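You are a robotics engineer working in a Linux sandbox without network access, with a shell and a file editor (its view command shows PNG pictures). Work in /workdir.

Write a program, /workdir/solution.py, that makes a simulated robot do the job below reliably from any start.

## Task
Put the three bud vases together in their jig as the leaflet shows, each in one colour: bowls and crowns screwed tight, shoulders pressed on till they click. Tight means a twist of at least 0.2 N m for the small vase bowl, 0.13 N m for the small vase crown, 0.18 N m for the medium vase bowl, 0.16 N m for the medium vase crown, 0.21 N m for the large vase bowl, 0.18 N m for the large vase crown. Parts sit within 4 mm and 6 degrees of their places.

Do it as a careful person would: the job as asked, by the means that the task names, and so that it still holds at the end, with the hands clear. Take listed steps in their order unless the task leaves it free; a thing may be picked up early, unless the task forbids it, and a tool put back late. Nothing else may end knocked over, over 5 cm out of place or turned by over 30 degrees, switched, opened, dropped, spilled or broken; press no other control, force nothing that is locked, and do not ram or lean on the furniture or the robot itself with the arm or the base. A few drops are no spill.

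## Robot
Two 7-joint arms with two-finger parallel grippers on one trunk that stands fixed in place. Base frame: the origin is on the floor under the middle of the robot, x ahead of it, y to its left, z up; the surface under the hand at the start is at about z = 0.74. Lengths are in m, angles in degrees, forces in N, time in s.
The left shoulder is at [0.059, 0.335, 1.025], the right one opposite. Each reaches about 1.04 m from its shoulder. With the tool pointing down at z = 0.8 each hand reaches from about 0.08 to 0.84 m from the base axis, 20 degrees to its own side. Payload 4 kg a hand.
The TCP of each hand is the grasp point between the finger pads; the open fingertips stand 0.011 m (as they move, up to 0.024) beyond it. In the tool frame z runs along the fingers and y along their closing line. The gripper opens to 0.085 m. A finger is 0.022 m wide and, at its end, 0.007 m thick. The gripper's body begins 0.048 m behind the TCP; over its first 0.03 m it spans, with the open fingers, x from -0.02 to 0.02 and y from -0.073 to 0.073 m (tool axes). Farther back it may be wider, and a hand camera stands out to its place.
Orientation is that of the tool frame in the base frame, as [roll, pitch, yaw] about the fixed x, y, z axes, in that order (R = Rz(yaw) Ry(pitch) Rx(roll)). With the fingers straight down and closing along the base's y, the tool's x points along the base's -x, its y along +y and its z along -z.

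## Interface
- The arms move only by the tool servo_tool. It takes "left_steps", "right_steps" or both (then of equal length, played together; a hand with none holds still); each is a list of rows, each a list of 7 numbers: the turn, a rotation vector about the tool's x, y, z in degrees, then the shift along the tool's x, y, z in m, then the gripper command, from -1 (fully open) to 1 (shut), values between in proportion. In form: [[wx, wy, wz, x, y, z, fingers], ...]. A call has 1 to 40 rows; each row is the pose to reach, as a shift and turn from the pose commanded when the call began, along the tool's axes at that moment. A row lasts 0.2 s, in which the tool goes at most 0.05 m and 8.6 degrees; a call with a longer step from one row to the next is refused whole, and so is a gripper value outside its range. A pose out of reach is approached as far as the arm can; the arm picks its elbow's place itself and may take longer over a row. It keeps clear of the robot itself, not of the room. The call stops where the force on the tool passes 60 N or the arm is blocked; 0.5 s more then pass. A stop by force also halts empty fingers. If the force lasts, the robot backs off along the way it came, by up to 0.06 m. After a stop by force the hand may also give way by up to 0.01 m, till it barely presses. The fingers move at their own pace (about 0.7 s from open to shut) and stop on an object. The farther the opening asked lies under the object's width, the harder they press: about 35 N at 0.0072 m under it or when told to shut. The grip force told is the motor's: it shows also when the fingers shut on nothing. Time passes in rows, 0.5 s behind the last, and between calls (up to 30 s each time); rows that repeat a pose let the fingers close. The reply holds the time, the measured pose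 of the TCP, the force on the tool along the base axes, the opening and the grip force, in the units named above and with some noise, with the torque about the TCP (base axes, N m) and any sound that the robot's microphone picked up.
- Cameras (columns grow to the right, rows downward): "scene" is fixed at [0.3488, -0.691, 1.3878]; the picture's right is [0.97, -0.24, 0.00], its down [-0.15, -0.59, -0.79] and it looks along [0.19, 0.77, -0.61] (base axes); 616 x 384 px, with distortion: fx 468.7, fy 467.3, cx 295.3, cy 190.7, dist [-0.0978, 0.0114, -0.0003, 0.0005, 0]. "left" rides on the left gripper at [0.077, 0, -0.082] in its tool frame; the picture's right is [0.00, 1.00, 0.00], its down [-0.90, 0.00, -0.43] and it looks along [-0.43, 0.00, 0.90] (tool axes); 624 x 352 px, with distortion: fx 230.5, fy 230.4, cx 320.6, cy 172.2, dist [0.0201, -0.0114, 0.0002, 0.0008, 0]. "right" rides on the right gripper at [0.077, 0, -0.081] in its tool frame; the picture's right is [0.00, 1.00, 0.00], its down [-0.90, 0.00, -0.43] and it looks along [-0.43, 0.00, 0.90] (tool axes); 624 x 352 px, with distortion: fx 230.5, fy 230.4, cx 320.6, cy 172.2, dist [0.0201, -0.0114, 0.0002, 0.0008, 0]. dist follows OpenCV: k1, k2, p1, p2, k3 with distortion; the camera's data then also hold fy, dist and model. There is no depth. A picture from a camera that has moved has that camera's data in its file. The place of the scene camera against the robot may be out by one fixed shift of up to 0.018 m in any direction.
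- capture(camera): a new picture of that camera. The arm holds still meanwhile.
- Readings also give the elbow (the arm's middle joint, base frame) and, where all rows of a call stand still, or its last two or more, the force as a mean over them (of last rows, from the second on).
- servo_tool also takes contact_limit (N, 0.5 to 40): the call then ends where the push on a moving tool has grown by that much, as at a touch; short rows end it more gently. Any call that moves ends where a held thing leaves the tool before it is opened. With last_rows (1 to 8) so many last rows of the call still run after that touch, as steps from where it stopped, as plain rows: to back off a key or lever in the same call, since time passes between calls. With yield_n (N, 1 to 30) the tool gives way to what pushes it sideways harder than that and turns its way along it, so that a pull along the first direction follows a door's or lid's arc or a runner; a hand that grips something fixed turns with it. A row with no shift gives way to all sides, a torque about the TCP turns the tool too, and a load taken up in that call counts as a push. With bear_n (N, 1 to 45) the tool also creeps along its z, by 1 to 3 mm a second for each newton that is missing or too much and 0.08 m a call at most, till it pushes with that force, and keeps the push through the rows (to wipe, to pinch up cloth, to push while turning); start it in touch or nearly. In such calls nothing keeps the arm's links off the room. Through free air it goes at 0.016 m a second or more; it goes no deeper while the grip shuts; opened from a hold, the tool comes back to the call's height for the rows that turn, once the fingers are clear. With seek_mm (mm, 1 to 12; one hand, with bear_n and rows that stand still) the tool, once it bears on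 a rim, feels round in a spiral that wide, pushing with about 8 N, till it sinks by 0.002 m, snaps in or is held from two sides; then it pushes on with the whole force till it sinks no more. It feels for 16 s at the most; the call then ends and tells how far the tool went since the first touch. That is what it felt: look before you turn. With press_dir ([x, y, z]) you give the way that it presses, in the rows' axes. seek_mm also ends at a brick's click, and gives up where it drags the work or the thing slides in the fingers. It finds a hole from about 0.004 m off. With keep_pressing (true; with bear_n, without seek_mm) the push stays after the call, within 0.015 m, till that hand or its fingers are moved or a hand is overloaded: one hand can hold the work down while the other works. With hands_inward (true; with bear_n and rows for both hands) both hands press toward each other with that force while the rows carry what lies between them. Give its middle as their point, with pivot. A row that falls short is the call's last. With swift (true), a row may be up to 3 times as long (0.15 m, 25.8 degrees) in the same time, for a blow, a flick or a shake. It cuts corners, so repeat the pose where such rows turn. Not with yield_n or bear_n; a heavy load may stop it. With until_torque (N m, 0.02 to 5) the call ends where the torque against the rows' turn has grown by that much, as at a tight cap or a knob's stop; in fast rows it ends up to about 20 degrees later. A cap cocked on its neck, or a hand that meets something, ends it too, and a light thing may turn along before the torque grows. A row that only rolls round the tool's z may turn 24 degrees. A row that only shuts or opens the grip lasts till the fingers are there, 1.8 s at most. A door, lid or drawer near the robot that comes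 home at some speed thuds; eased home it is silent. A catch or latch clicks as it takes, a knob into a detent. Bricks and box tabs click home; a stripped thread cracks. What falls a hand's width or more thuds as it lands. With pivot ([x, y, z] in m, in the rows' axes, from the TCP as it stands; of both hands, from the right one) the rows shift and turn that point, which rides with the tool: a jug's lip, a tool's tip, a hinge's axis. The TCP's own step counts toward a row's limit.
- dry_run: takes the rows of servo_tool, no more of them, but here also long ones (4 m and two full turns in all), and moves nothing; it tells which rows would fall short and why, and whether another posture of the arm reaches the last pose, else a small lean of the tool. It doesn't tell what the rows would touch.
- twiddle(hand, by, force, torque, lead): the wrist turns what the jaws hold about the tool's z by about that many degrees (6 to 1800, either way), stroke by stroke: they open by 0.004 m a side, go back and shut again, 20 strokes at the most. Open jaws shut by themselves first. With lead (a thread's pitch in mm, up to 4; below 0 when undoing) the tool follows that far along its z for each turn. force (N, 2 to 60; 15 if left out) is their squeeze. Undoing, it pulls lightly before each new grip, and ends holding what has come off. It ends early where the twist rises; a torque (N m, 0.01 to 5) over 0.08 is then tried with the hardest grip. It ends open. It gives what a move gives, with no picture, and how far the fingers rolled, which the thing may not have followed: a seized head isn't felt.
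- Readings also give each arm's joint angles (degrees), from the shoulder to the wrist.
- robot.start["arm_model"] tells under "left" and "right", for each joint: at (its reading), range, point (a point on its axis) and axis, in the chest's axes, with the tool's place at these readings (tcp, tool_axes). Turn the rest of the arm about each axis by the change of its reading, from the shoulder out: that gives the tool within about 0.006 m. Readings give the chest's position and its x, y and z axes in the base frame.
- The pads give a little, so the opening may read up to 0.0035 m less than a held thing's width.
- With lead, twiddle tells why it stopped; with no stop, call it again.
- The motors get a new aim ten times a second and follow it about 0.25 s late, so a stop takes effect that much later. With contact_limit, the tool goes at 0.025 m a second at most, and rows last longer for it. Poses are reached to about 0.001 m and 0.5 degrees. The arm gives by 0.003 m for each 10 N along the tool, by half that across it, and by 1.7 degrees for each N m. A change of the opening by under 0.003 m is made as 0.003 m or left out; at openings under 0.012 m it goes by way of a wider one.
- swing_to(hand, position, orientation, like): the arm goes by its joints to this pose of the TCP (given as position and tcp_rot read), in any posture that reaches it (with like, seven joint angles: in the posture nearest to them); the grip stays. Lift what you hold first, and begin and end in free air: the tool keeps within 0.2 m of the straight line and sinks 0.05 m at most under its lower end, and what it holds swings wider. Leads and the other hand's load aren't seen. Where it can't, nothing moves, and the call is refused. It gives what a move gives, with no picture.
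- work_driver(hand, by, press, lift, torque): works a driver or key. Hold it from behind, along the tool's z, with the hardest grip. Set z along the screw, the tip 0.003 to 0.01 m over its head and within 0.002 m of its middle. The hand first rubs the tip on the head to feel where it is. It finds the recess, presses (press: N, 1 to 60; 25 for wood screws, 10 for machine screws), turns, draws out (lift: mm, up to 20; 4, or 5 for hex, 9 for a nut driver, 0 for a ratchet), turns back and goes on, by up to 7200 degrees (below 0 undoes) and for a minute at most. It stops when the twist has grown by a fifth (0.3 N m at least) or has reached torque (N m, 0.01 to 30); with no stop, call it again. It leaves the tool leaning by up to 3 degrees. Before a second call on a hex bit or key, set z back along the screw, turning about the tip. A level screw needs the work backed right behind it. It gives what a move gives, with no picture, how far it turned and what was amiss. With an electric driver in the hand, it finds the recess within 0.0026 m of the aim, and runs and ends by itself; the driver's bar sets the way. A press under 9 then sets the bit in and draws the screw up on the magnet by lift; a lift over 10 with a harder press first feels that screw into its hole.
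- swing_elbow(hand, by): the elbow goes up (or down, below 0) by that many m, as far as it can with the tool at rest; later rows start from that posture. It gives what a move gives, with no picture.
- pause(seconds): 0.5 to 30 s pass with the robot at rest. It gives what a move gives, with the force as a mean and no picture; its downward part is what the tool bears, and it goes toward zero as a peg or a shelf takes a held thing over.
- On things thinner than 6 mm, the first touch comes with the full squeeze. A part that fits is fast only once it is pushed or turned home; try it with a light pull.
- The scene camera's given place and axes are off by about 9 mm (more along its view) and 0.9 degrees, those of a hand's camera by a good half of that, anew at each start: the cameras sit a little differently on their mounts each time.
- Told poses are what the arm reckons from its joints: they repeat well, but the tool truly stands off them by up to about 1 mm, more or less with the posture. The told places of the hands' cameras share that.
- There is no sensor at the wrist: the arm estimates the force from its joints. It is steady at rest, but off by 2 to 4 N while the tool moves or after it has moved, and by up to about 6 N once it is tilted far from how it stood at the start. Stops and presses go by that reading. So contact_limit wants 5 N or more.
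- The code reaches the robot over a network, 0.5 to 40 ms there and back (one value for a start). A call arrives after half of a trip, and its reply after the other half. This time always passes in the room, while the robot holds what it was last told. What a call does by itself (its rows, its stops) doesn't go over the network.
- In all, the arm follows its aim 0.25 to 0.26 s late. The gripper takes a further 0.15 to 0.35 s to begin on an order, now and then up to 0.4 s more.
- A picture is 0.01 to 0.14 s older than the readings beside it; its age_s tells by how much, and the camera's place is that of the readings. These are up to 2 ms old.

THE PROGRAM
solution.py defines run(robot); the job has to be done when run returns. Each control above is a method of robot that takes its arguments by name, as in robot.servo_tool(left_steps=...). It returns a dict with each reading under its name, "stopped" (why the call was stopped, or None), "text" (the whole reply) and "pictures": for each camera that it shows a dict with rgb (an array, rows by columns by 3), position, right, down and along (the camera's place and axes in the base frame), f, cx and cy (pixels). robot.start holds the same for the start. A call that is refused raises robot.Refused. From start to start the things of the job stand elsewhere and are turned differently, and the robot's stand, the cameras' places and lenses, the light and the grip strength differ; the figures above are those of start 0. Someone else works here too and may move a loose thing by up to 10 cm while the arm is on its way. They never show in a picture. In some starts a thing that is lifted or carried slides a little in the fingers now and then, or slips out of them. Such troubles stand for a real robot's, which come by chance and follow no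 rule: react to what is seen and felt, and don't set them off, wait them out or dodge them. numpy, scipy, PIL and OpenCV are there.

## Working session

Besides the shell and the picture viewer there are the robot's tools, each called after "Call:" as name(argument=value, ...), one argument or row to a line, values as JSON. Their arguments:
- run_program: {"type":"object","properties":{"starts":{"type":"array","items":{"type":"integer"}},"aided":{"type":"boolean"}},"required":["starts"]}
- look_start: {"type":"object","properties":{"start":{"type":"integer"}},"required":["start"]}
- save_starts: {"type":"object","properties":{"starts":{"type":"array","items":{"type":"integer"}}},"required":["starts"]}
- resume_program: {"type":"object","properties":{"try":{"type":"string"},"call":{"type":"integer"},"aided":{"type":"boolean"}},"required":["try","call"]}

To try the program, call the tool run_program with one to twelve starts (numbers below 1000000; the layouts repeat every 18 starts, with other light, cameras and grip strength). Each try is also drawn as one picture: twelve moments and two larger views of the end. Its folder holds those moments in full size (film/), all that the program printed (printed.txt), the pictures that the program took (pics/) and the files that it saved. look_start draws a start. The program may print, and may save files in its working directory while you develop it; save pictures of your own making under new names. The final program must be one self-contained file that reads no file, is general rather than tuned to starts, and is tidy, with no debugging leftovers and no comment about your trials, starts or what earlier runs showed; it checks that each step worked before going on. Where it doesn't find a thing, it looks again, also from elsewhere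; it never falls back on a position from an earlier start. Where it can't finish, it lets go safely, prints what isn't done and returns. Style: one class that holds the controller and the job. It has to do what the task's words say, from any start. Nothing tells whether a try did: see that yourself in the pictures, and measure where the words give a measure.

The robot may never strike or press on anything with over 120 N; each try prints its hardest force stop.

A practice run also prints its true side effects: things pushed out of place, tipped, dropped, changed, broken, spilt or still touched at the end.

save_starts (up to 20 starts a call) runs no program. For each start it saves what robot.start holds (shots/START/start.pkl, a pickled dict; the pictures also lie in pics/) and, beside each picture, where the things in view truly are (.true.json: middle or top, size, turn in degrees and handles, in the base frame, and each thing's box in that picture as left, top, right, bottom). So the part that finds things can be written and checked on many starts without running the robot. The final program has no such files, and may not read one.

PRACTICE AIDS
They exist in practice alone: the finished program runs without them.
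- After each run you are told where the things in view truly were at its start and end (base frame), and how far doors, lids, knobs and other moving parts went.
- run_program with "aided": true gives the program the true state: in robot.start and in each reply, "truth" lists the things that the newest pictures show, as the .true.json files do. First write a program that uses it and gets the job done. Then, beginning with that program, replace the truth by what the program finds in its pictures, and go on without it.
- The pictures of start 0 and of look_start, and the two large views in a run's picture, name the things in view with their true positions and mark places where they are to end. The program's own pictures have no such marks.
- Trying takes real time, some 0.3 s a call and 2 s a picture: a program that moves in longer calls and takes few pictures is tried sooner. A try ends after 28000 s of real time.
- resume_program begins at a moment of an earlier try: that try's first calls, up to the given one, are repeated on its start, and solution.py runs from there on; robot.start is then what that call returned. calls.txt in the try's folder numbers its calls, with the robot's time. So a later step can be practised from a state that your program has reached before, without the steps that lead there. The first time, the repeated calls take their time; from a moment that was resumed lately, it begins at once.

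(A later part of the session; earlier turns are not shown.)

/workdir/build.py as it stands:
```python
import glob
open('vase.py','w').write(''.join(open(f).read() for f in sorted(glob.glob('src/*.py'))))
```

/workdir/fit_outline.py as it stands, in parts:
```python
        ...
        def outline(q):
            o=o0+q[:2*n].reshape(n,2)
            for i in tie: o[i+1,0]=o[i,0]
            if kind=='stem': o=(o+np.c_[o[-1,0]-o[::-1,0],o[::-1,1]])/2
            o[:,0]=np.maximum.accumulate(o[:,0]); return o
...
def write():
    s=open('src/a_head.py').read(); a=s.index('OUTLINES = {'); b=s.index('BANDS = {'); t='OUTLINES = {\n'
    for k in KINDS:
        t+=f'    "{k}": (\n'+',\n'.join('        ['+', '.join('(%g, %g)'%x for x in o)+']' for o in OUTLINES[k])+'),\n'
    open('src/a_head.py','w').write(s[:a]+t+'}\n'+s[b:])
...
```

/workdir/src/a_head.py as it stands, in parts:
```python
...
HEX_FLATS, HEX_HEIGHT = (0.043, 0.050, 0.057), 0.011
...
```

```bash
cd /workdir; cat src/a_head.py src/b_move.py
```

```text
"""Puts three brass bud vases together in their wooden jig, in the order of the leaflet.

The hand cameras are calibrated on the jig's coloured dots.  The parts are found by fitting their
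outlines and colour bands to pictures.  A part that is out of easy reach or does not stand upright is
first set down afresh; then it is taken from straight above, joined, and checked.
"""
import re
from types import SimpleNamespace

import cv2
import numpy as np
from scipy import ndimage
from scipy.optimize import least_squares, linear_sum_assignment
from scipy.spatial.transform import Rotation

MM = 0.001
TABLE = 0.74
SIDE = {"left": 1, "right": -1}
SIZES = ("small", "medium", "large")                      # red, green, blue
KINDS = ("foot", "stem", "bowl", "shoulder", "crown")     # the leaflet's order

# The jig, in its own frame: y runs from the blue pocket to the red one.
JIG_HALF = np.array([0.05, 0.15])
JIG_TOP, POCKET_FLOOR, POCKET_PITCH, DOT_RADIUS = 0.016, 0.010, 0.1, 0.012

# Outlines as (height, radius) in mm, and the corners between which the colour band lies.
OUTLINES = {
    "foot": ([(11, 18.8), (13.5, 18), (18, 15), (23.3, 10.5), (29, 7.2), (29, 2.5), (55, 2.5)],
             [(11, 22), (12.7, 21.5), (19.4, 17.3), (27, 11), (32.5, 7.8), (32.5, 3), (61, 3)],
             [(11, 25), (12, 24.7), (18.7, 22), (29, 13), (35.7, 8.8), (35.7, 4), (68, 4)]),
    "stem": ([(0, 7), (3.3, 5.5), (6.8, 9.3), (9.6, 9.8), (12.4, 9.3), (15.9, 5.5), (19.2, 7)],
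             [(0, 7.5), (3.9, 6.1), (8.2, 10.1), (11.4, 10.5), (14.6, 10.1), (18.9, 6.1), (22.8, 7.5)],
             [(0, 8.4), (4.5, 7.1), (9.6, 11.1), (13, 11.5), (16.4, 11.1), (21.5, 7.1), (26, 8.4)]),
    "bowl": ([(0, 9.3), (2.5, 9.3), (10, 15.5), (19.5, 20.7), (26.5, 22), (29.5, 22), (29.5, 20), (34, 19.8)],
             [(0, 10.2), (2.5, 10.2), (11, 17.3), (22, 24), (30, 26), (33.8, 26), (33.8, 24), (38.3, 23.8)],
             [(0, 12), (2.5, 12), (12.5, 20.3), (25, 27.7), (34.5, 30), (38.3, 30), (38.3, 28), (42.8, 27.8)]),
    "shoulder": ([(0, 22.4), (4.5, 22.3), (12.5, 20.5), (21, 15), (27, 9.8), (33, 8), (33, 6), (39, 6)],
                 [(0, 26.3), (5.5, 26.2), (14, 24.3), (22.5, 18.5), (31, 11.6), (38, 9.4), (38, 7), (44, 7)],
                 [(0, 30.2), (6, 30.1), (16.5, 27.8), (26, 21.5), (35, 13.3), (42.3, 11), (42.3, 8), (48.3, 8)]),
    "crown": ([(0, 9.6), (2, 9.6), (2.2, 9.6), (5.5, 9.6), (9.5, 6.7), (17, 10), (23, 13.5), (27, 18.3)],
              [(0, 10.5), (1, 10.5), (5, 10.5), (5.5, 10.5), (10, 8), (19, 12), (25.5, 16), (30, 21.5)],
              [(0, 11.5), (1, 11.5), (5, 11.5), (5.5, 11.5), (10.5, 9), (21, 13.8), (29, 18.6), (34, 25)]),
}
BANDS = {"foot": (1, 2), "stem": (2, 4), "bowl": (3, 4), "shoulder": (1, 2), "crown": (1, 2)}
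HEX_FLATS, HEX_HEIGHT = (0.043, 0.050, 0.057), 0.011

WRIST = 0.3095        # from the TCP back to the wrist's middle
OPEN = 0.085
FLOOR, CAP, STIFF = 0.13, 0.9, 3.0


def frame(position=(0, 0, 0), turn=(0, 0, 0)):
    """A 4 x 4 pose from a position and a rotation vector in degrees."""
    pose = np.eye(4)
    pose[:3, :3] = cv2.Rodrigues(np.radians(np.array(turn, float)))[0]
    pose[:3, 3] = position
    return pose


def turn_of(pose):
    """A pose's rotation vector in degrees."""
    return Rotation.from_matrix(pose[:3, :3]).as_rotvec(degrees=True)


def apply(pose, points):
    return np.asarray(points) @ pose[:3, :3].T + pose[:3, 3]


def shifted(pose, shift):
    return frame(shift) @ pose


def tilt_of(pose):
    """How far a part's axis is from upright, in degrees."""
    return np.degrees(np.arccos(np.clip(pose[2, 2], -1, 1)))


def wrap(angle):
    return (angle + 180) % 360 - 180


def heading(vector):
    return np.degrees(np.arctan2(vector[1], vector[0]))


def tool_pose(position, yaw, pitch=0):
    """The tool with its closing line level.  Its camera lies toward yaw; a pitch above 0 raises the camera."""
    return frame(position, [0, 0, yaw]) @ frame(turn=[180, 0, 0]) @ frame(turn=[0, pitch, 0])


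def yaw_of(tool):
    return heading(tool[:3, 1]) + 90


def pitch_of(tool):
    return np.degrees(np.arctan2(tool[2, 0], -tool[2, 2]))


def tip_reach(width):
    """How far the fingertips stand beyond the TCP at this opening."""
    return -0.029 + 0.053 * np.sqrt(1 - ((width / 2 - 0.005) / 0.057) ** 2)


def gripper_boxes(width):
    """The fingers and their links as (low corner, high corner) in the tool's frame."""
    tip, half = tip_reach(width), width / 2
    boxes = [([-0.011, half, tip - 0.038], [0.011, half + 0.008, tip]),
             ([-0.012, half + 0.005, tip - 0.040], [0.012, half + 0.015, tip - 0.006]),
             ([-0.016, half - 0.002, tip - 0.060], [0.016, half + 0.032, tip - 0.036]),
             ([-0.020, 0, -0.078], [0.020, 0.073, -0.048])]
    boxes = np.array(boxes)
    return np.concatenate([boxes, boxes * [1, -1, 1]])


def box_points(box, step):
    """A lattice of points that fills a box."""
    ticks = [np.linspace(a, b, int(np.ceil(abs(b - a) / step)) + 1) for a, b in zip(*box)]
    return np.stack(np.meshgrid(*ticks), -1).reshape(-1, 3)


def circle(count):
    angle = np.linspace(0, 2 * np.pi, count, endpoint=False)
    return np.c_[np.cos(angle), np.sin(angle), np.zeros(count)]


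def disc(radius):
    return cv2.getStructuringElement(cv2.MORPH_ELLIPSE, (2 * radius + 1, 2 * radius + 1))


def sample(image, pixels):
    pixels = np.asarray(pixels, np.float32)
    return cv2.remap(image, pixels[..., 0], pixels[..., 1], cv2.INTER_LINEAR, borderMode=cv2.BORDER_CONSTANT)


class VaseAssembler:
    """The robot's controller and the job."""

    def __init__(self, robot):
        self.robot = robot
        self.reading = robot.start
        self.shoulder = {hand: np.array(robot.start["chest position"]) + robot.start["arm_model"][hand]["point"][1]
                         for hand in SIDE}
        self.opening = {hand: OPEN for hand in SIDE}
        self.mount = {hand: np.eye(4) for hand in SIDE}     # correction of the camera's told pose
        self.filled = set()                                 # the sizes whose pockets hold a foot
        self.jig = {}                                       # the jig's pose as each hand measures it

    # ------------------------------------------------------------------ moving

    def tool(self, hand):
        pose = frame(self.reading[hand + "_position"])
        pose[:3, :3] = Rotation.from_euler("xyz", self.reading[hand + "_tcp_rot"], degrees=True).as_matrix()
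        return pose

    def width(self, hand):
        return self.reading[hand + "_gripper_width"]

    def rows(self, hand, poses):
        back, fingers = np.linalg.inv(self.tool(hand)), 1 - 2 * self.opening[hand] / OPEN
        return [[*map(float, turn_of(back @ pose)), *map(float, (back @ pose)[:3, 3]), fingers] for pose in poses]

    def servo(self, hand, poses, **options):
        """One call of the arm; returns why it stopped early, or None."""
        self.reading = self.robot.servo_tool(**{hand + "_steps": self.rows(hand, poses)}, **options)
        return self.reading["stopped"]

    def bearing(self, hand, point):
        """The direction from the shoulder to a point: at this yaw the wrist is in the middle of its range."""
        return heading(point - self.shoulder[hand])

    def between(self, hand, poses, step):
        """The way along these poses in small steps, without its first pose; the wrist keeps off its stop."""
        marks = [np.r_[pose[:3, 3], wrap(yaw_of(pose) - self.bearing(hand, pose[:3, 3])), pitch_of(pose)]
                 for pose in poses]
        way = []
        for a, b in zip(marks, marks[1:]):
            length = np.linalg.norm(b[:3] - a[:3])
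            count = int(np.ceil(max(length / step, (abs(b[3:] - a[3:]).sum() + 200 * length) / 8.2, 1e-3)))
            way += [tool_pose(c[:3], c[3] + self.bearing(hand, c[:3]), c[4]) for c in np.linspace(a, b, count + 1)[1:]]
        return way

    def move(self, hand, *poses, step=0.04, rest=2):
        """Move through free air by way of these poses, and come to rest."""
        way = self.between(hand, [self.tool(hand), *poses], step) + [poses[-1]] * rest
        for first in range(0, len(way), 40):
            stopped = self.servo(hand, way[first:first + 40])
            miss = np.linalg.inv(way[first:first + 40][-1]) @ self.tool(hand)
            if stopped or np.linalg.norm(miss[:3, 3]) > 0.006 or np.linalg.norm(turn_of(miss)) > 4:
                raise RuntimeError(stopped or "the arm fell short")

    def raise_elbow(self, hand):
        """Keep the elbow above the line from the shoulder to the wrist, away from the wall and the other arm."""
        line = apply(self.tool(hand), [0, 0, -WRIST]) - self.shoulder[hand]
        across = np.cross(line, [0, 0, 1])
        if abs((self.reading[hand + "_elbow"] - self.shoulder[hand]) @ across) > 0.06 * np.linalg.norm(across):
            self.reading = self.robot.swing_elbow(hand=hand, by=0.3)

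    def unwind(self, hand):
        """Turn the wrist to the middle of its range."""
        roll = SIDE[hand] * self.reading[hand + "_joint angles"][6]
        self.servo(hand, [self.tool(hand) @ frame(turn=[0, 0, -angle]) for angle in np.linspace(0, roll, 23)[1:]])
        self.raise_elbow(hand)

    def stretch(self, hand, pose):
        """The distance from the shoulder to the wrist at this pose of the tool."""
        return np.linalg.norm(apply(pose, [0, 0, -WRIST]) - self.shoulder[hand])

    def within_reach(self, hand, pose, limit):
        """This pose, drawn level toward the shoulder as far as needed."""
        inward = (self.shoulder[hand] - apply(pose, [0, 0, -WRIST])) * [1, 1, 0]
        while self.stretch(hand, pose) > limit:
            pose = shifted(pose, inward * 0.01)
        return pose

    def rest_pose(self, hand):
        return tool_pose([0.3, 0.32 * SIDE[hand], TABLE + 0.28], 0)
```

```bash
cd /workdir; cat src/c_jig.py src/d_see.py
```

```text
    # ------------------------------------------------------------------ pictures

    def look(self, hand):
        return self.make_view(hand, self.robot.capture(camera=hand)["pictures"][hand])

    def make_view(self, hand, picture):
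        """A picture with its camera, balanced so that the table is a neutral grey."""
        rgb = picture["rgb"].astype(np.float32)
        upper = rgb[:200:3, ::3].reshape(-1, 3)
        high = upper.max(1)
        grey = np.median(upper[(np.ptp(upper, axis=1) < 0.27 * high) & (high < 165)], axis=0)
        told = frame(picture["position"])
        told[:3, :3] = Rotation.from_matrix(np.c_[picture["right"], picture["down"], picture["along"]]).as_matrix()
        rgb = np.minimum(rgb / grey, 255 / grey.max()) * grey.mean()
        view = SimpleNamespace(hand=hand, rgb=rgb, grey=grey.mean(), told=told, lens=picture,
                               tool=self.tool(hand), width=self.width(hand))
        self.orient(view)
        return view

    def orient(self, view):
        """Give a view its calibrated camera, and mark the pixels that the gripper leaves free."""
        view.camera = view.told @ self.mount[view.hand]
        view.free = np.ones(view.rgb.shape[:2], np.uint8)
        for box in gripper_boxes(view.width):
            corners = self.project(view, apply(view.tool, box_points(box, 1)))
            cv2.fillConvexPoly(view.free, cv2.convexHull(np.int32(corners)), 0)
        view.free = cv2.erode(view.free, disc(4), borderValue=0)

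    @staticmethod
    def project(view, points, camera=None):
        camera = view.camera if camera is None else camera
        local = (points - camera[:3, 3]) @ camera[:3, :3]
        x, y = (local[..., i] / np.maximum(local[..., 2], 1e-3) for i in (0, 1))
        k1, k2, p1, p2, k3 = view.lens.get("dist", np.zeros(5))
        r = np.minimum(x * x + y * y, 3)
        gain = 1 + r * (k1 + r * (k2 + r * k3))
        u = x * gain + 2 * p1 * x * y + p2 * (r + 2 * np.minimum(x * x, 3))
        v = y * gain + 2 * p2 * x * y + p1 * (r + 2 * np.minimum(y * y, 3))
        return np.stack([view.lens["cx"] + view.lens["f"] * u,
                         view.lens["cy"] + view.lens.get("fy", view.lens["f"]) * v], -1)

    # ------------------------------------------------------------------ the jig and the cameras' mounts

    @staticmethod
    def dot(size):
        return np.array([0, (1 - size) * POCKET_PITCH, POCKET_FLOOR])

    def spot_jig(self, view):
        """The jig's rough pose from one picture, or None: a wooden oblong with its three dots in a row."""
        cell = 0.003
        x, y = np.meshgrid(np.arange(0.2, 1.0, cell), np.arange(-0.6, 0.6, cell), indexing="ij")
        pixels = self.project(view, np.dstack([x, y, 0 * x + TABLE + JIG_TOP]))
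        r, g, b = np.moveaxis(sample(view.rgb, pixels) + 1, 2, 0)
        seen = sample(view.free, pixels) > 0
        wood = np.float32(seen & (r > 1.15 * g) & (g > 1.1 * b) & (g - b < 1.2 * (r - g)))
        bare = np.float32(seen & (np.ptp([r, g, b], axis=0) < 0.2 * r))
        blue = np.float32(seen & (b > 1.2 * r))
        offsets = np.dstack(np.meshgrid(*[np.arange(-60, 61) * cell] * 2, indexing="ij"))
        best = (0, None)
        for yaw in range(0, 360, 4):
            local = offsets @ frame(turn=[0, 0, yaw])[:2, :2]
            beyond = (abs(local) - JIG_HALF).max(2)
            board, rim = np.float32(beyond < 0), np.float32((beyond > 0) & (beyond < 0.02))
            end = np.float32(np.linalg.norm(local - self.dot(2)[:2], axis=2) < 0.02)
            score = sum(cv2.filter2D(image, -1, kernel, borderType=cv2.BORDER_CONSTANT) for image, kernel in (
                (wood - bare, (board - rim) / board.sum()), (blue, 0.2 * end / end.sum())))
            at = np.unravel_index(score.argmax(), score.shape)
            if score[at] > best[0]:
                best = (score[at], frame([x[at], y[at], TABLE], [0, 0, yaw]))
        return best[1] if best[0] > 0.9 else None

    def dot_edges(self, view, jig, size):
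        """Pixels on the edge of one pocket's dot, with their normals; None if it is not seen whole."""
        cell, ring = 0.001, circle(36)
        offsets = np.dstack(np.meshgrid(*[np.arange(-47, 48) * cell] * 2, [0], indexing="ij")).reshape(95, 95, 3)
        centre = apply(jig, self.dot(size))
        pixels = self.project(view, centre + offsets)
        colour, seen = sample(view.rgb, pixels) + 1, sample(view.free, pixels) > 0
        if seen.mean() < 0.5:
            return None
        colour /= np.linalg.norm(colour, axis=2, keepdims=True)
        unlike = np.float32(np.linalg.norm(colour - np.median(colour[seen], axis=0), axis=2) > 0.15)
        radius = np.linalg.norm(offsets[30:-30, 30:-30], axis=2)
        shape = np.float32(radius < DOT_RADIUS) - np.float32((radius > DOT_RADIUS) & (radius < 0.017))
        score = cv2.matchTemplate(unlike, shape, cv2.TM_CCORR) / (shape > 0).sum()
        if score.max() < 0.65:
            return None
        centre = centre + offsets[17:-17, 17:-17][np.unravel_index(score.argmax(), score.shape)]
        if not sample(view.free, self.project(view, centre + ring[None] * DOT_RADIUS)).all():
            return None
        outline = self.project(view, centre + ring * DOT_RADIUS)
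        normals = self.project(view, centre + ring * DOT_RADIUS * 1.01) - outline
        normals /= np.linalg.norm(normals, axis=1, keepdims=True)
        steps = np.arange(-4.5, 4.6, 0.25)
        strips = sample(view.rgb, outline[:, None] + normals[:, None] * steps[:, None])
        change, steps = np.linalg.norm(strips[:, 8:] - strips[:, :-8], axis=2), steps[4:-4]
        weight = np.clip(change - 0.6 * change.max(1, keepdims=True), 1e-6, None)
        weight *= abs(steps - steps[change.argmax(1)][:, None]) < 1.6
        return outline + normals * ((weight * steps).sum(1) / weight.sum(1))[:, None], normals

    def solve_mount(self, hand, views, jig):
        """Fit the camera's mount and the jig's pose to the dots; returns whether they agree well."""
        found = [(view, size, self.dot_edges(view, jig, size)) for view in views for size in range(3)]
        found = [(view, size, *edges) for view, size, edges in found if edges]
        if len(found) < 8:
            return False

        def unpack(p):
            return frame(p[:3] * MM, p[3:6]), shifted(jig @ frame(turn=[0, 0, p[8]]), [p[6] * MM, p[7] * MM, 0])

        def misses(p):
            mount, pose = unpack(p)
            rim = circle(36) * (DOT_RADIUS + p[9] * MM)
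            return np.array([((self.project(view, apply(pose, self.dot(size)) + rim, view.told @ mount) - edge)
                              * normals).sum(1) for view, size, edge, normals in found])

        loose = np.array([6, 6, 6, 0.7, 0.7, 0.7, 30, 30, 10, 0.5])
        p = np.zeros(10)
        for scale in (3, 0.4):
            p = least_squares(lambda q: np.r_[misses(q).ravel(), q / loose], p, loss="soft_l1", f_scale=scale).x
        self.mount[hand], self.jig[hand] = unpack(p)
        for view in views:
            self.orient(view)
        return (np.median(abs(misses(p)), axis=1) < 0.5).sum() >= 8

    def find_jig(self):
        """The jig's rough pose, from the first pictures or else from further ones."""
        for hand in SIDE:
            jig = self.spot_jig(self.make_view(hand, self.robot.start["pictures"][hand]))
            if jig is not None:
                return jig
        for hand, side in SIDE.items():
            for x, y in ((0.45, 0.05), (0.58, 0.05), (0.45, 0.3)):
                self.move(hand, tool_pose([x, y * side, TABLE + 0.28], 0, 15))
                jig = self.spot_jig(self.look(hand))
                if jig is not None:
                    return jig
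            self.move(hand, self.rest_pose(hand))
        raise RuntimeError("the jig was not found")

    def calibrate(self, hand, jig):
        """Look at the jig from all round until the camera's mount is known; returns the views."""
        views = []
        for yaw, height in ((0, 0.20), (-110, 0.11), (-40, 0.16), (40, 0.11), (110, 0.17),
                            (70, 0.20), (20, 0.13), (-20, 0.11), (-80, 0.15)):
            pose = tool_pose(jig[:3, 3] + [0, 0, height], yaw + self.bearing(hand, jig[:3, 3])) @ frame([-0.02, 0, 0])
            self.move(hand, self.within_reach(hand, pose, 0.68), rest=3)
            views.append(self.look(hand))
            if len(views) >= 5 and self.solve_mount(hand, views, jig) and self.solve_mount(hand, views, self.jig[hand]):
                return views
        raise RuntimeError(f"the {hand} camera could not be calibrated")


    # ------------------------------------------------------------------ seeing parts

    @staticmethod
    def make_part(kind, size):
        """A part as a pile of rings about its z axis, from its underside up."""
        outline = np.array(OUTLINES[kind][size]) * MM
        band = outline[BANDS[kind], 0]
        rings = [circle(36) * radius + [0, 0, height] for height, radius in [outline[0], *outline, outline[-1]]]
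        if kind == "foot":
            hexagon = circle(36) * HEX_FLATS[size] / 2 / np.cos(np.radians((np.arange(36)[:, None] * 10 + 30) % 60 - 30))
            rings = [hexagon, hexagon + [0, 0, HEX_HEIGHT]] + rings
        rings = np.array(rings)
        levels = (rings[1:, 0, 2] + rings[:-1, 0, 2]) / 2
        skin = np.concatenate([np.linspace(a, b, 2 + int(np.linalg.norm(b - a, axis=1).max() / 0.003))[:, ::2]
                               for a, b in zip(rings, rings[1:])]).reshape(-1, 3)
        return SimpleNamespace(kind=kind, size=size, name=f"{SIZES[size]} vase {kind}", rings=rings, levels=levels,
                               banded=(levels > band[0]) & (levels < band[1]), skin=skin,
                               height=rings[-1, 0, 2], radius=np.linalg.norm(skin[:, :2], axis=1).max(),
                               pose=None, fitted=False)

    def draw(self, view, placed, box, fine=4):
        """How parts, given as (part, pose), would look within a box of pixels: body and band, from 0 to 1."""
        left, top, right, bottom = box
        canvas = np.zeros(((bottom - top) * fine, (right - left) * fine, 2), np.uint8)
        slices = []
        for part, pose in placed:
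            pixels = (self.project(view, apply(pose, part.rings)) - [left - 0.5, top - 0.5]) * fine - 0.5
            pixels = np.int32(np.clip(pixels, -1e4, 1e4) * 8)
            eye = apply(np.linalg.inv(pose), view.camera[:3, 3])[2]
            slices += [(abs(level - eye), pixels[i:i + 2].reshape(-1, 2), 255 * int(part.banded[i]))
                       for i, level in enumerate(part.levels)]
        for _, points, band in sorted(slices, key=lambda entry: -entry[0]):
            cv2.fillConvexPoly(canvas, cv2.convexHull(points), (255, band), shift=3)
        return np.float32(cv2.resize(canvas, (right - left, bottom - top), interpolation=cv2.INTER_AREA)) / 255

    def cover(self, view, points, grow=0):
        """The pixels within the outline of a convex thing."""
        mask = np.zeros(view.rgb.shape[:2], np.uint8)
        points = points[(points - view.camera[:3, 3]) @ view.camera[:3, 2] > 0.02]
        if len(points):
            cv2.fillConvexPoly(mask, cv2.convexHull(np.int32(self.project(view, points).round())), 1)
        return cv2.dilate(mask, disc(grow)) > 0

    def segment(self, view):
        """Mark how much of each pixel shows a part, how much a red, green or blue band, and what is bare table."""
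        r, g, b = np.moveaxis(cv2.GaussianBlur(view.rgb, (0, 0), 0.8) / view.grey, 2, 0)
        light, chroma = (r + g + b) / 3, np.ptp([r, g, b], axis=0)
        bright = min(1.55, 185 / view.grey)
        pale = cv2.morphologyEx(np.uint8((light > bright) & (chroma < 0.2 * light)), cv2.MORPH_CLOSE, disc(2))
        _, patches, stats, _ = cv2.connectedComponentsWithStats(cv2.morphologyEx(pale, cv2.MORPH_OPEN, disc(3)))
        paper = np.zeros_like(pale)
        for label in np.flatnonzero(stats[1:, cv2.CC_STAT_AREA] > 4000) + 1:
            cv2.fillConvexPoly(paper, cv2.convexHull(cv2.findNonZero(np.uint8(patches == label))), 1)
        view.clear = (view.free > 0) & (cv2.dilate(paper, disc(2)) == 0)
        view.table = view.clear & (chroma < 0.16 * light) & (light > 0.45) & (light < bright)

        jig = self.jig[view.hand]
        wood = self.cover(view, apply(jig, box_points([[-0.05, -0.175, 0], [0.05, 0.175, JIG_TOP]], 0.02)), 3)
        tabs = wood & ~self.cover(view, apply(jig, box_points([[*-JIG_HALF, 0], [*JIG_HALF, JIG_TOP]], 0.02)), 3)
        yellow = (g - b) - 1.05 * (r - g)
        brass = np.where(wood & ~(tabs & (light > 0.9)), 3.2 * yellow - 0.1 * light,
                         (r - b - 0.1 * light) * ((yellow > 0.02 * light) | (b < 0.58 * r)))
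        dyed = [np.uint8(strength > 0.1) for strength in
                (r - g - 2.2 * abs(g - b), 2.5 * np.minimum(g - r, 3 * (g - b)) - 0.1 * light, b - r - 0.15 * light)]
        colour = np.maximum(brass, chroma * cv2.dilate(np.max(dyed, axis=0), disc(1)))
        glint = np.maximum(light - 0.95 * bright, 0) * cv2.dilate(np.uint8(colour > 0.25), disc(5)) * view.free * (~wood | (b > 0.75 * r))
        strength = np.clip(np.maximum(colour, 0) + glint, 0, CAP) * (paper == 0)
        solid = cv2.morphologyEx(np.uint8(strength > FLOOR), cv2.MORPH_CLOSE, disc(2))
        solid = cv2.morphologyEx(np.uint8(ndimage.binary_fill_holes(solid)), cv2.MORPH_OPEN, disc(1))
        edge = strength / np.maximum(cv2.dilate(strength, disc(2)), 2 * FLOOR)
        view.body = np.maximum(edge * cv2.dilate(solid, disc(2)), cv2.erode(solid, disc(2)))
        view.bands = np.zeros_like(view.rgb)
        for size, hue in enumerate((r - 1.9 * g + 0.9 * b, g - r, b - r)):
            low, high = cv2.erode(hue, disc(2)), cv2.dilate(hue, disc(2))
            view.bands[..., size] = np.maximum((hue - low) / (high - low + 0.02) * cv2.dilate(dyed[size], disc(2)),
                                               cv2.erode(dyed[size], disc(1))) * view.body

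    def window(self, view, placed, others):
        """What a view shows about these parts, with a weight that leaves out what hides or crowds them."""
        points = np.concatenate([apply(pose, part.skin[::3]) for part, pose in placed])
        depth = (points - view.camera[:3, 3]) @ view.camera[:3, 2]
        if depth.min() < 0.03:
            return None
        pixels, scale = self.project(view, points), view.lens["f"] / depth.mean()
        margin = int(0.007 * scale) + 2
        low = np.maximum(np.int32(pixels.min(0)) - margin, 0)
        high = np.minimum(np.int32(pixels.max(0)) + margin + 1, view.body.shape[::-1])
        if (high - low).min() < 2 * margin:
            return None
        box, cut = (*low, *high), np.s_[low[1]:high[1], low[0]:high[0]]
        shape = np.uint8(self.draw(view, placed, box, 1)[..., 0])
        weight = view.clear[cut] & (cv2.dilate(shape, disc(margin)) > 0)
        near = [(part, part.pose) for part in others
                if np.linalg.norm(part.pose[:2, 3] - points[0, :2]) < 0.2
                and (part.pose[:3, 3] - view.camera[:3, 3]) @ view.camera[:3, 2] > 0.05]
        weight &= cv2.dilate(self.draw(view, near, box, 1)[..., 0], disc(3)) == 0
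        for size in set(range(3)) - self.filled:
            weight &= ~self.cover(view, apply(self.jig[view.hand], self.dot(size) + circle(12) * 0.014))[cut]
        seen = (weight * shape).sum() / max(cv2.contourArea(cv2.convexHull(np.float32(pixels))), 1)
        if seen < 0.25:
            return None
        return SimpleNamespace(view=view, box=box, scale=scale, seen=seen, weight=np.float32(weight)[..., None],
                               body=view.body[cut], bands=view.bands[cut])

    def fit(self, placed, views, loose, others=(), axes=None, blurs=(2.5, 0.8)):
        """Move parts of one colour, as one piece, until they cover what the views show of them.

        loose tells how far they may shift (mm) along the axes and turn (degrees) about them.  Returns the
        motion and the likeness, which is 1 at best and None where no view shows the parts.
        """
        loose = np.array(loose, float)
        free, size = np.flatnonzero(loose), placed[0][0].size
        pivot = frame(np.mean([apply(pose, [0, 0, part.height / 2]) for part, pose in placed], axis=0))
        pivot[:3, :3] = np.eye(3) if axes is None else axes[:3, :3]

        def motion(p):
            return pivot @ frame(p[:3] * MM, p[3:]) @ np.linalg.inv(pivot)

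        def moved(p):
            return [(part, motion(p) @ pose) for part, pose in placed]

        def misses(p, blur):
            layers = [(self.draw(w.view, moved(p), w.box, 4 if w.scale < 1000 else 2)
                       - np.dstack([w.body, w.bands[..., size]])) * w.weight for w in windows]
            return np.concatenate([cv2.GaussianBlur(layer, (0, 0), max(blur * MM * w.scale, 0.8)).ravel()
                                   for layer, w in zip(layers, windows)])

        p = np.zeros(6)
        for blur in blurs:
            windows = [w for w in (self.window(view, moved(p), others) for view in views) if w]
            if not windows:
                return np.eye(4), None
            for _ in range(7 * bool(len(free))):
                miss = misses(p, blur)
                nudges = np.diag([0.4] * 3 + [1.5] * 3)[free] * blur
                slopes = np.array([(misses(p + nudge, blur) - misses(p - nudge, blur)) / (2 * nudge.sum())
                                   for nudge in nudges])
                stiff = np.diag(STIFF / loose[free] ** 2)
                step = np.linalg.solve(slopes @ slopes.T + stiff, -slopes @ miss - stiff @ p[free])
                p[free] += step
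                if (abs(step) < 0.2 * nudges.sum(1)).all():
                    break
        wrong = area = 0
        for w in windows:
            model = self.draw(w.view, moved(p), w.box, 2)
            bands = model[..., 1:] * (np.arange(3) == size)
            wrong += (abs(np.dstack([model[..., 0] - w.body, bands - w.bands])) * w.weight).sum()
            area += (model[..., :1] * w.weight).sum()
        return motion(p), 1 - wrong / max(area, 1)
```

```bash
cd /workdir; cat dev.py load13.py solution.py t_fit.py t_ov.py t_seg.py fit_outline.py
```

```text
"""Development helpers: record every call, and replay a recording offline."""
import pickle, time, traceback, numpy as np, cv2, glob, json, os
class Recorder:
    def __init__(s, robot):
        s._r = robot; s.start = robot.start; s.Refused = robot.Refused; s.truth = {}; s.n = 0
        s.f = open('calls.pkl', 'wb'); s._log('start', {}, robot.start, 0); s.spent = {}
    def _log(s, name, kw, rep, dt):
        d = rep
        if isinstance(rep, dict):
            d = dict(rep)
            d['pictures'] = {k: {**p, 'rgb': cv2.imencode('.png', p['rgb'])[1]} for k, p in rep.get('pictures', {}).items()}
            for t in rep.get('truth', []): s.truth[t['name']] = t
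        pickle.dump((name, kw, d, dt), s.f); s.f.flush()
    def __getattr__(s, name):
        f = getattr(s._r, name)
        def g(**kw):
            t = time.time(); s.n += 1
            try: rep = f(**kw)
            except s.Refused as e:
                s._log(name, kw, 'REFUSED ' + str(e), 0); raise
            dt = time.time() - t; a = s.spent.setdefault(name, [0, 0]); a[0] += 1; a[1] += dt
            s._log(name, kw, rep, dt); return rep
        return g
def load(path):
    out = []
    with open(os.path.join(path, 'calls.pkl'), 'rb') as f:
        while True:
            try: c = pickle.load(f)
            except (EOFError, pickle.UnpicklingError): return out
            out.append(c)
def unpack(rep):
    d = dict(rep); d['pictures'] = {k: {**p, 'rgb': cv2.imdecode(p['rgb'], 1)} for k, p in rep['pictures'].items()}; return d
class Diverged(BaseException): pass
class Replayer:
    class Refused(Exception): pass
        s.calls = load(path); s.n = 0; s.truth = {}; s.start = s._get(s.calls[0][2])
    def _get(s, rep):
        for t in rep.get('truth', []): s.truth[t['name']] = t
        return unpack(rep)
    def __getattr__(s, name):
        def g(**kw):
            s.n += 1
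            if s.n >= len(s.calls) or s.calls[s.n][0] != name: raise Diverged(f'{s.n} {name}')
            rep = s.calls[s.n][2]
            if isinstance(rep, str): raise s.Refused(rep)
            return s._get(rep)
        return g
from vase import *
import dev,pickle,os
np.set_printoptions(precision=3,suppress=True,linewidth=170)
def load(path):
    """assembler with mounts solved, all views, truth"""
    calls=dev.load(path); A=VaseAssembler(SimpleNamespace(start=dev.unpack(calls[0][2]))); jig=A.find_jig()
    truth={t['name']:t for t in calls[0][2].get('truth',[])}; raw=[]
    for n,kw,r,dt in calls[1:]:
        for t in r.get('truth',[]): truth[t['name']]=t
        if n=='capture': raw.append((kw['camera'],dev.unpack(r)['pictures'][kw['camera']],A.reading))
        elif n!='dry_run': A.reading=r
    def mk(h,p,r): A.reading=r; return A.make_view(h,p)
    for h in SIDE:
        vs=[mk(*x) for x in raw if x[0]==h][:11]; A.solve_mount(h,vs[:5],jig); [A.orient(v) for v in vs]; A.solve_mount(h,vs,A.jig[h]); A.solve_mount(h,vs,A.jig[h])
    return A,[mk(*x) for x in raw],truth
def true_parts(A,truth):
    out=[]
    for k in KINDS:
        for s in range(3):
            p=A.make_part(k,s); t=truth.get(p.name)
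            if t: p.pose=frame([*t['centre'][:2],TABLE],[0,0,t['yaw']]); out.append(p)
    return out
RUNS=[f'runs/013_start{k}' for k in (1,12,17,3,5)]
import sys; sys.path.insert(0,'/workdir')
from vase import *
import dev,time
def run(robot):
    robot=dev.Recorder(robot); A=VaseAssembler(robot); t=time.time()
    for h,s in SIDE.items(): A.unwind(h); A.move(h,A.rest_pose(h)); A.raise_elbow(h)
    A.reading,keep=robot.start,A.reading; jig=A.find_jig(); A.reading=keep
    for h,s in SIDE.items():
        v=A.calibrate(h,jig); jig=A.jig[h]
        x0,y0=jig[:2,3]
        for dx,dy,p in ((-0.17,0.1,15),(-0.02,0.12,15),(0.13,0.1,40),(0.13,0.36,40),(-0.02,0.36,15),(-0.17,0.36,15)):
            pose=A.within_reach(h,tool_pose([x0+dx,y0+dy*s,TABLE+0.2],0,p),0.69)
            A.move(h,pose,rest=3); A.raise_elbow(h); A.look(h)
        A.move(h,A.rest_pose(h))
    for h in SIDE: print(h,np.round(A.mount[h][:3,3]*1000,2),np.round(turn_of(A.mount[h]),2),np.round(A.jig[h][:3,3],4),np.round(turn_of(A.jig[h]),2))
from load13 import *
import time,vase,sys
for a in sys.argv[1:]: k,x=a.split('='); setattr(vase,k,float(x))
res={}
t=time.time()
for run in RUNS:
    A,views,truth=load(run); P=true_parts(A,truth)
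    for v in views: A.segment(v)
    for p in P:
      for h in SIDE:
        out=[]
        for v in views:
            if v.hand!=h: continue
            o=[q for q in P if q is not p]; w=A.window(v,[(p,p.pose)],o)
            if not w or w.seen<0.7 or w.scale<850: continue
            m,s=A.fit([(p,p.pose)],[v],[10,10,0,0,0,20*(p.kind=='foot')],o)
            out.append([*((m@p.pose)[:2,3]-p.pose[:2,3])*1000,s,turn_of(m)[2]])
        if len(out)>1:
            out=np.array(out); res.setdefault(p.kind,[]).append((out[:,:2]-out[:,:2].mean(0),out,len(out)))
for k,r in res.items():
    d=np.concatenate([a*np.sqrt(n/(n-1)) for a,b,n in r]); o=np.concatenate([b for a,b,n in r])
    print(k,len(d),'scatter',d.std(0),'max',abs(d).max().round(2),'bias',o[:,:2].mean(0),'score',np.percentile(o[:,2],[0,10,50,90]),'yaw',o[:,3].std().round(2))
print(time.time()-t)
from load13 import *
import sys
best={}
for run in RUNS:
    A,views,truth=load(run); P=true_parts(A,truth)
    for v in views: A.segment(v)
    for p in P:
        o=[q for q in P if q is not p]
        for v in views:
            w=A.window(v,[(p,p.pose)],o)
            if not w or w.seen<0.75 or w.scale<700: continue
            d=p.pose[:3,3]-v.camera[:3,3]; ob=np.degrees(np.arctan2(np.hypot(*d[:2]),-d[2]))
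            m,s=A.fit([(p,p.pose)],[v],[10,10,0,0,0,20*(p.kind=='foot')],o); w=A.window(v,[(p,m@p.pose)],o)
            if not w: continue
            l,t,r,b=w.box; k=max(1,int(150/max(r-l,b-t)+.5)); md=A.draw(v,[(p,m@p.pose)],w.box)
            im=np.uint8(np.clip(v.rgb[t:b,l:r],0,255)); e=(w.body-md[...,0])*w.weight[...,0]; eb=(w.bands[...,p.size]-md[...,1])*w.weight[...,0]
            df=np.uint8(np.clip(np.dstack([np.maximum(e,0)+np.maximum(eb,0),np.maximum(eb,0)+np.maximum(-eb,0),np.maximum(-e,0)+np.maximum(-eb,0)])+.2*md[...,:1],0,1)*255)
            f=150/max(r-l,b-t); tile=np.zeros((150,300,3),np.uint8)
            for j,x in enumerate((im,df)):
                x=cv2.resize(x,None,fx=f,fy=f,interpolation=cv2.INTER_CUBIC)[:150,:150]; tile[:x.shape[0],j*150:j*150+x.shape[1]]=x
            cv2.putText(tile,'%.2f %d'%(s,ob),(2,12),0,.4,(255,255,255)); best.setdefault((p.kind,p.size),[]).append((w.scale*(.3+np.sin(np.radians(ob))),tile))
rows=[]
for k in KINDS:
    L=[]
    for s in range(3): L+= ([t for _,t in sorted(best.get((k,s),[]),key=lambda e:-e[0])]+[np.zeros((150,300,3),np.uint8)]*4)[:4]
    rows+=[np.hstack([L[0],L[1],L[4],L[5],L[8],L[9]]),np.hstack([L[2],L[3],L[6],L[7],L[10],L[11]])]
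cv2.imwrite('v/c.png',np.vstack(rows)[...,::-1])
from load13 import *
import sys
A,views,truth=load(sys.argv[1]); ims=[]
for i in map(int,sys.argv[2:]):
    v=views[i]; A.segment(v)
    m=np.dstack([v.body]*3)*0.6; m=m*(1-v.bands.max(2,keepdims=True))+v.bands; m[~v.clear]*=.5; m[~v.clear]+=(0,.15,.15); m[v.table&(v.body<.1)&(v.free>0)]+=.12
    ims.append(np.hstack([np.clip(v.rgb,0,255),np.clip(m*255,0,255)]))
cv2.imwrite('v/c.png',cv2.resize(np.uint8(np.vstack(ims))[...,::-1],None,fx=1.5,fy=1.5))
from load13 import *
import vase,sys,copy
def gather():
    out=[]
    for run in RUNS:
        A,views,truth=load(run); P=true_parts(A,truth)
        for v in views: A.segment(v)
        for p in P:
            o=[q for q in P if q is not p]
            for h in SIDE:
                vs=[v for v in views if v.hand==h and (w:=A.window(v,[(p,p.pose)],o)) and w.seen>.6 and w.scale>650]
                if len(vs)<2: continue
                m,s=A.fit([(p,p.pose)],vs,[10,10,0,0,0,20*(p.kind=='foot')],o)
                ws=[w for v in vs if (w:=A.window(v,[(p,m@p.pose)],o)) and A.fit([(p,m@p.pose)],[v],[0]*6,o,blurs=(1,))[1]>.62]
                if ws: out.append((p.kind,p.size,m@p.pose,ws))
    return A,out
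def refine(A,data,DZ=None):
  for kind in KINDS:
    for size in range(3):
        G=[(pose.copy(),ws) for k,s,pose,ws in data if (k,s)==(kind,size)]
        o0=np.array(OUTLINES[kind][size],float); n=len(o0); sig=np.full((n,2),.8); sig[0,0]=1e-3; sig[-1,0]=.15
        tie=[i for i in range(n-1) if o0[i,0]==o0[i+1,0]]
        if kind=='foot': sig[4:,0]=.15; sig[5:,1]=.05; 
        if kind in('bowl','shoulder'): sig[5:7,0]=.2
        if kind=='crown' and size==0: sig[1:3,0]=1e-3
        def outline(q):
            o=o0+q[:2*n].reshape(n,2)
            for i in tie: o[i+1,0]=o[i,0]
            if kind=='stem': o=(o+np.c_[o[-1,0]-o[::-1,0],o[::-1,1]])/2
            o[:,0]=np.maximum.accumulate(o[:,0]); return o
        def res(q,only=None):
            L=list(OUTLINES[kind]); L[size]=outline(q); keep=OUTLINES[kind]; OUTLINES[kind]=L; p=A.make_part(kind,size); OUTLINES[kind]=keep
            out=[]
            for j,(pose,ws) in enumerate(G):
                P=shifted(pose,[q[2*n+1+2*j]*MM,q[2*n+2+2*j]*MM,q[2*n]*MM])
                out+=[cv2.GaussianBlur((A.draw(w.view,[(p,P)],w.box)-np.dstack([w.body,w.bands[...,size]]))*w.weight,(0,0),1).ravel() for w in ws]
            return out
        q=np.zeros(2*n+1+2*len(G)); S=np.r_[sig.ravel(),.7 if DZ is None else 1e-3,np.full(2*len(G),5.)]; owner=np.concatenate([np.full(w.weight.size*2,j) for j,(_,ws) in enumerate(G) for w in ws])
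        c0=(np.concatenate(res(q))**2).sum()
        for it in range(4):
            r=np.concatenate(res(q)); J=[]
            for i in range(2*n+1):
                d=np.zeros(len(q)); d[i]=.3; J.append((np.concatenate(res(q+d))-np.concatenate(res(q-d)))/.6)
            dxy=[]
            for a in range(2):
                d=np.zeros(len(q)); d[2*n+1+a::2]=.3; dxy.append((np.concatenate(res(q+d))-np.concatenate(res(q-d)))/.6)
            for j in range(len(G)): J+=[dxy[0]*(owner==j),dxy[1]*(owner==j)]
            J=np.array(J); K=np.diag(3/S**2); q+=np.linalg.solve(J@J.T+K,-J@r-K@q)
        o=outline(q).round(1); print(kind,size,sum(len(w) for _,w in G),'cost %.0f -> %.0f'%(c0,(np.concatenate(res(q))**2).sum()),'dz %.2f'%q[2*n],o.tolist(),flush=True)
        L=list(OUTLINES[kind]); L[size]=[tuple(x) for x in o.tolist()]; OUTLINES[kind]=tuple(L)
def write():
    s=open('src/a_head.py').read(); a=s.index('OUTLINES = {'); b=s.index('BANDS = {'); t='OUTLINES = {\n'
    for k in KINDS:
        t+=f'    "{k}": (\n'+',\n'.join('        ['+', '.join('(%g, %g)'%x for x in o)+']' for o in OUTLINES[k])+'),\n'
    open('src/a_head.py','w').write(s[:a]+t+'}\n'+s[b:])
if __name__=='__main__':
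    A,data=gather(); refine(A,data,None if len(sys.argv)<2 else 0)
    if len(sys.argv)>1: write()
```

```bash
cd /workdir; cat mech.py; ls runs; cat calls.py
```

```text
from xlib import *
class M(X):
    J={'left':np.array([0.5112,0.0802]),'right':np.array([0.5118,0.0798])}
    def tr(x,h):
        x.snap(h,'t'); print('   ',[(t['name'][12:],t['centre'],t['yaw'],t['tilt']) for t in x.shots[-1]['truth'] if t['name'].startswith('medium') and abs(t['centre'][0]-0.511)<0.03])
    def fine(x,h,p,q):
        for k in range(4):
            x.go(h,p,q,hold=2)
            if np.linalg.norm((x.pose(h)[0]-p)[:2])<0.0004: break
    def pick(x,h,n,w,tip,qf):
        for k in range(4):
            p,q=x.pose(h); x.grip(h,min(0.085,w+0.02)); x.go(h,[p[0],p[1],0.96],q); x.snap(h,'pre'); t=x.truth[n]; c=t['centre']; q=qf(t['yaw']); print('truth',t)
            x.go(h,[c[0],c[1],0.96],q)
            z=0.74+tip+ext(w); x.go(h,[c[0],c[1],z+0.04],q); x.snap(h,'near')
            if x.truth[n]['centre']!=c: print('moved'); continue
            x.fine(h,np.array([c[0],c[1],z]),q); x.snap(h,'at'); x.grip(h,0); x.rep(h,n); off=x.pose(h)[0][2]-0.74
            if x.last[h+'_gripper_width']<0.003: continue
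            x.snap(h,n+' table'); x.go(h,[c[0],c[1],0.95],q); return off
    def bring(x,h,n,w,tip,qf,q,z0,z1):
        for k in range(4):
            off=x.pick(h,n,w,tip,qf)
            x.go(h,np.r_[x.J[h],0.95],q); x.go(h,np.r_[x.J[h],z0+off+0.005],q); x.fine(h,np.r_[x.J[h],z0+off+0.004],q); x.rep(h,'hover'); x.snap(h,n+' hover')
            if x.last[h+'_gripper_width']>0.003: break
        x.go(h,np.r_[x.J[h],z1+off-0.003],q,step=0.002,contact_limit=6); x.rep(h,'down'); print('   bottom z',round(x.pose(h)[0][2]-off,4),'want',z1); x.tr(h); return off
    def away(x,h,w):
        x.grip(h,w+0.015); p,q=x.pose(h); x.go(h,[p[0],p[1],0.96],q); x.tr(h)
002_start0
003_start0
004_start0
005_start0
006_start0
007_start0
008_start0
009_start0
010_start0
011_start1
011_start13
011_start4
012_start1
012_start13
012_start17
012_start4
013_start1
013_start12
013_start13
013_start17
013_start3
013_start5
import dev,sys,numpy as np
a=int(sys.argv[2]) if len(sys.argv)>2 else 0; b=int(sys.argv[3]) if len(sys.argv)>3 else 99999
for i,(n,kw,r,dt) in enumerate(dev.load(sys.argv[1])):
    if not a<=i<=b or n=='start': continue
    if isinstance(r,str): print(i,n,r); continue
    if n=='capture': print(i,'capture',kw['camera']); continue
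    h=kw.get('hand') or ('left' if 'left_steps' in kw else 'right')
    extra=[l[:150] for l in r['text'].split('\n') if not l.startswith(('left_','right_','chest','time_s','left joints','right joints'))]
    if n=='dry_run': print(i,n,h,extra); continue
    print(i,n[:7],h[0],len(kw.get(h+'_steps',[])),{k:v for k,v in kw.items() if 'steps' not in k and k!='hand'} or '',r['time_s'],r[h+'_position'],[round(x) for x in r[h+'_joint angles']],'ey',round(r[h+'_elbow'][1],2),'w',r[h+'_gripper_width'],'Fz',r[h+'_force'][2],extra or '')
```

View /workdir/start0/pics/000_scene.png

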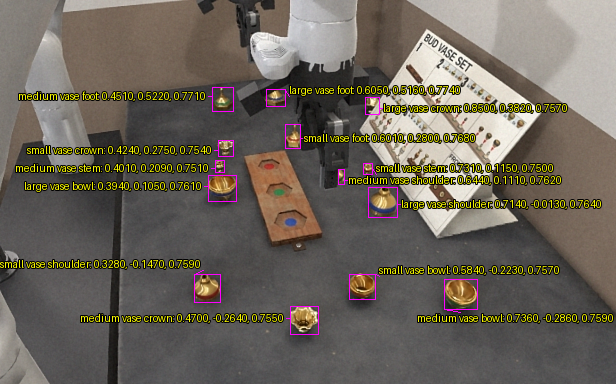

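```bash
cd /workdir; cp src/a_head.py /tmp/a_head_before.py
python3 - <<'E'
s=open('src/a_head.py').read()
s=s.replace("HEX_FLATS, HEX_HEIGHT = (0.043, 0.050, 0.057), 0.011","HEX_FLATS = (0.043, 0.050, 0.057)")
open('src/a_head.py','w').write(s)
s=open('src/d_see.py').read()
s=s.replace("hexagon + [0, 0, HEX_HEIGHT]","hexagon + [0, 0, outline[0, 0]]")
open('src/d_see.py','w').write(s)
s=open('fit_outline.py').read()
s=s.replace("if kind=='foot': sig[4:,0]=.15;","if kind=='foot': sig[0,0]=1.; sig[4:,0]=.15;")
open('fit_outline.py','w').write(s)
E
python3 build.py; time python3 fit_outline.py
```

```text
foot 0 47 cost 2619 -> 1529 dz 1.21 [[10.1, 18.8], [13.8, 17.2], [18.5, 14.9], [22.9, 10.0], [29.0, 6.9], [29.0, 2.5], [54.6, 2.4]]
foot 1 33 cost 1366 -> 1018 dz 0.88 [[10.8, 22.0], [13.1, 21.2], [19.8, 17.0], [26.7, 10.6], [32.5, 7.1], [32.5, 3.0], [60.8, 3.0]]
foot 2 46 cost 3860 -> 2233 dz 0.97 [[10.9, 25.0], [12.8, 23.7], [18.9, 21.6], [27.8, 11.8], [35.7, 8.1], [35.7, 4.0], [67.4, 3.9]]
stem 0 40 cost 681 -> 553 dz 0.27 [[0.0, 7.0], [3.3, 5.5], [7.4, 9.7], [9.6, 9.8], [11.7, 9.7], [15.9, 5.5], [19.2, 7.0]]
stem 1 27 cost 363 -> 253 dz -0.14 [[0.0, 7.6], [3.9, 6.0], [8.8, 9.9], [11.4, 9.9], [14.0, 9.9], [18.9, 6.0], [22.8, 7.6]]
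stem 2 33 cost 1003 -> 711 dz -0.14 [[-0.0, 8.5], [4.5, 7.2], [10.2, 10.6], [13.0, 10.1], [15.9, 10.6], [21.6, 7.2], [26.1, 8.5]]
bowl 0 38 cost 1615 -> 704 dz -0.10 [[0.0, 7.8], [3.0, 8.6], [10.9, 14.4], [19.7, 20.0], [26.4, 22.1], [29.5, 22.0], [29.5, 20.0], [33.9, 18.4]]
bowl 1 24 cost 786 -> 512 dz -0.16 [[-0.0, 9.8], [2.5, 10.2], [11.2, 17.2], [22.2, 23.1], [30.6, 26.0], [33.8, 26.0], [33.8, 24.0], [38.3, 22.7]]
bowl 2 14 cost 887 -> 374 dz -0.13 [[0.0, 11.0], [2.4, 11.9], [13.1, 19.2], [25.0, 25.6], [34.0, 29.0], [38.3, 30.1], [38.3, 28.0], [42.8, 26.7]]
shoulder 0 23 cost 862 -> 524 dz -0.36 [[0.0, 21.7], [5.4, 21.5], [13.1, 20.3], [20.8, 14.9], [26.8, 9.4], [33.0, 8.1], [33.0, 5.9], [38.9, 5.8]]
shoulder 1 53 cost 3067 -> 1134 dz -0.33 [[-0.0, 25.7], [7.2, 25.1], [14.9, 23.9], [22.4, 18.7], [30.8, 11.0], [38.0, 9.8], [38.0, 7.1], [44.0, 7.1]]
shoulder 2 45 cost 5972 -> 2311 dz -0.65 [[-0.0, 29.2], [8.2, 28.9], [18.4, 26.4], [25.6, 21.5], [34.8, 12.5], [42.4, 11.5], [42.4, 8.0], [48.4, 8.9]]
crown 0 59 cost 2020 -> 1539 dz -0.20 [[0.0, 7.7], [2.0, 9.1], [2.2, 9.2], [5.3, 9.9], [9.5, 6.6], [17.2, 9.7], [23.0, 13.5], [26.9, 18.3]]
crown 1 29 cost 1103 -> 822 dz 0.13 [[0.0, 9.1], [1.2, 9.6], [4.9, 10.8], [5.5, 10.4], [10.0, 7.8], [19.1, 11.8], [25.5, 16.0], [30.0, 21.7]]
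crown 2 19 cost 1802 -> 1280 dz -1.04 [[0.0, 9.1], [1.3, 9.7], [5.1, 11.4], [5.7, 11.5], [10.6, 8.7], [21.2, 13.3], [29.0, 18.6], [33.9, 24.9]]
real	0m59.508s
user	1m2.553s
sys	0m2.119s
```

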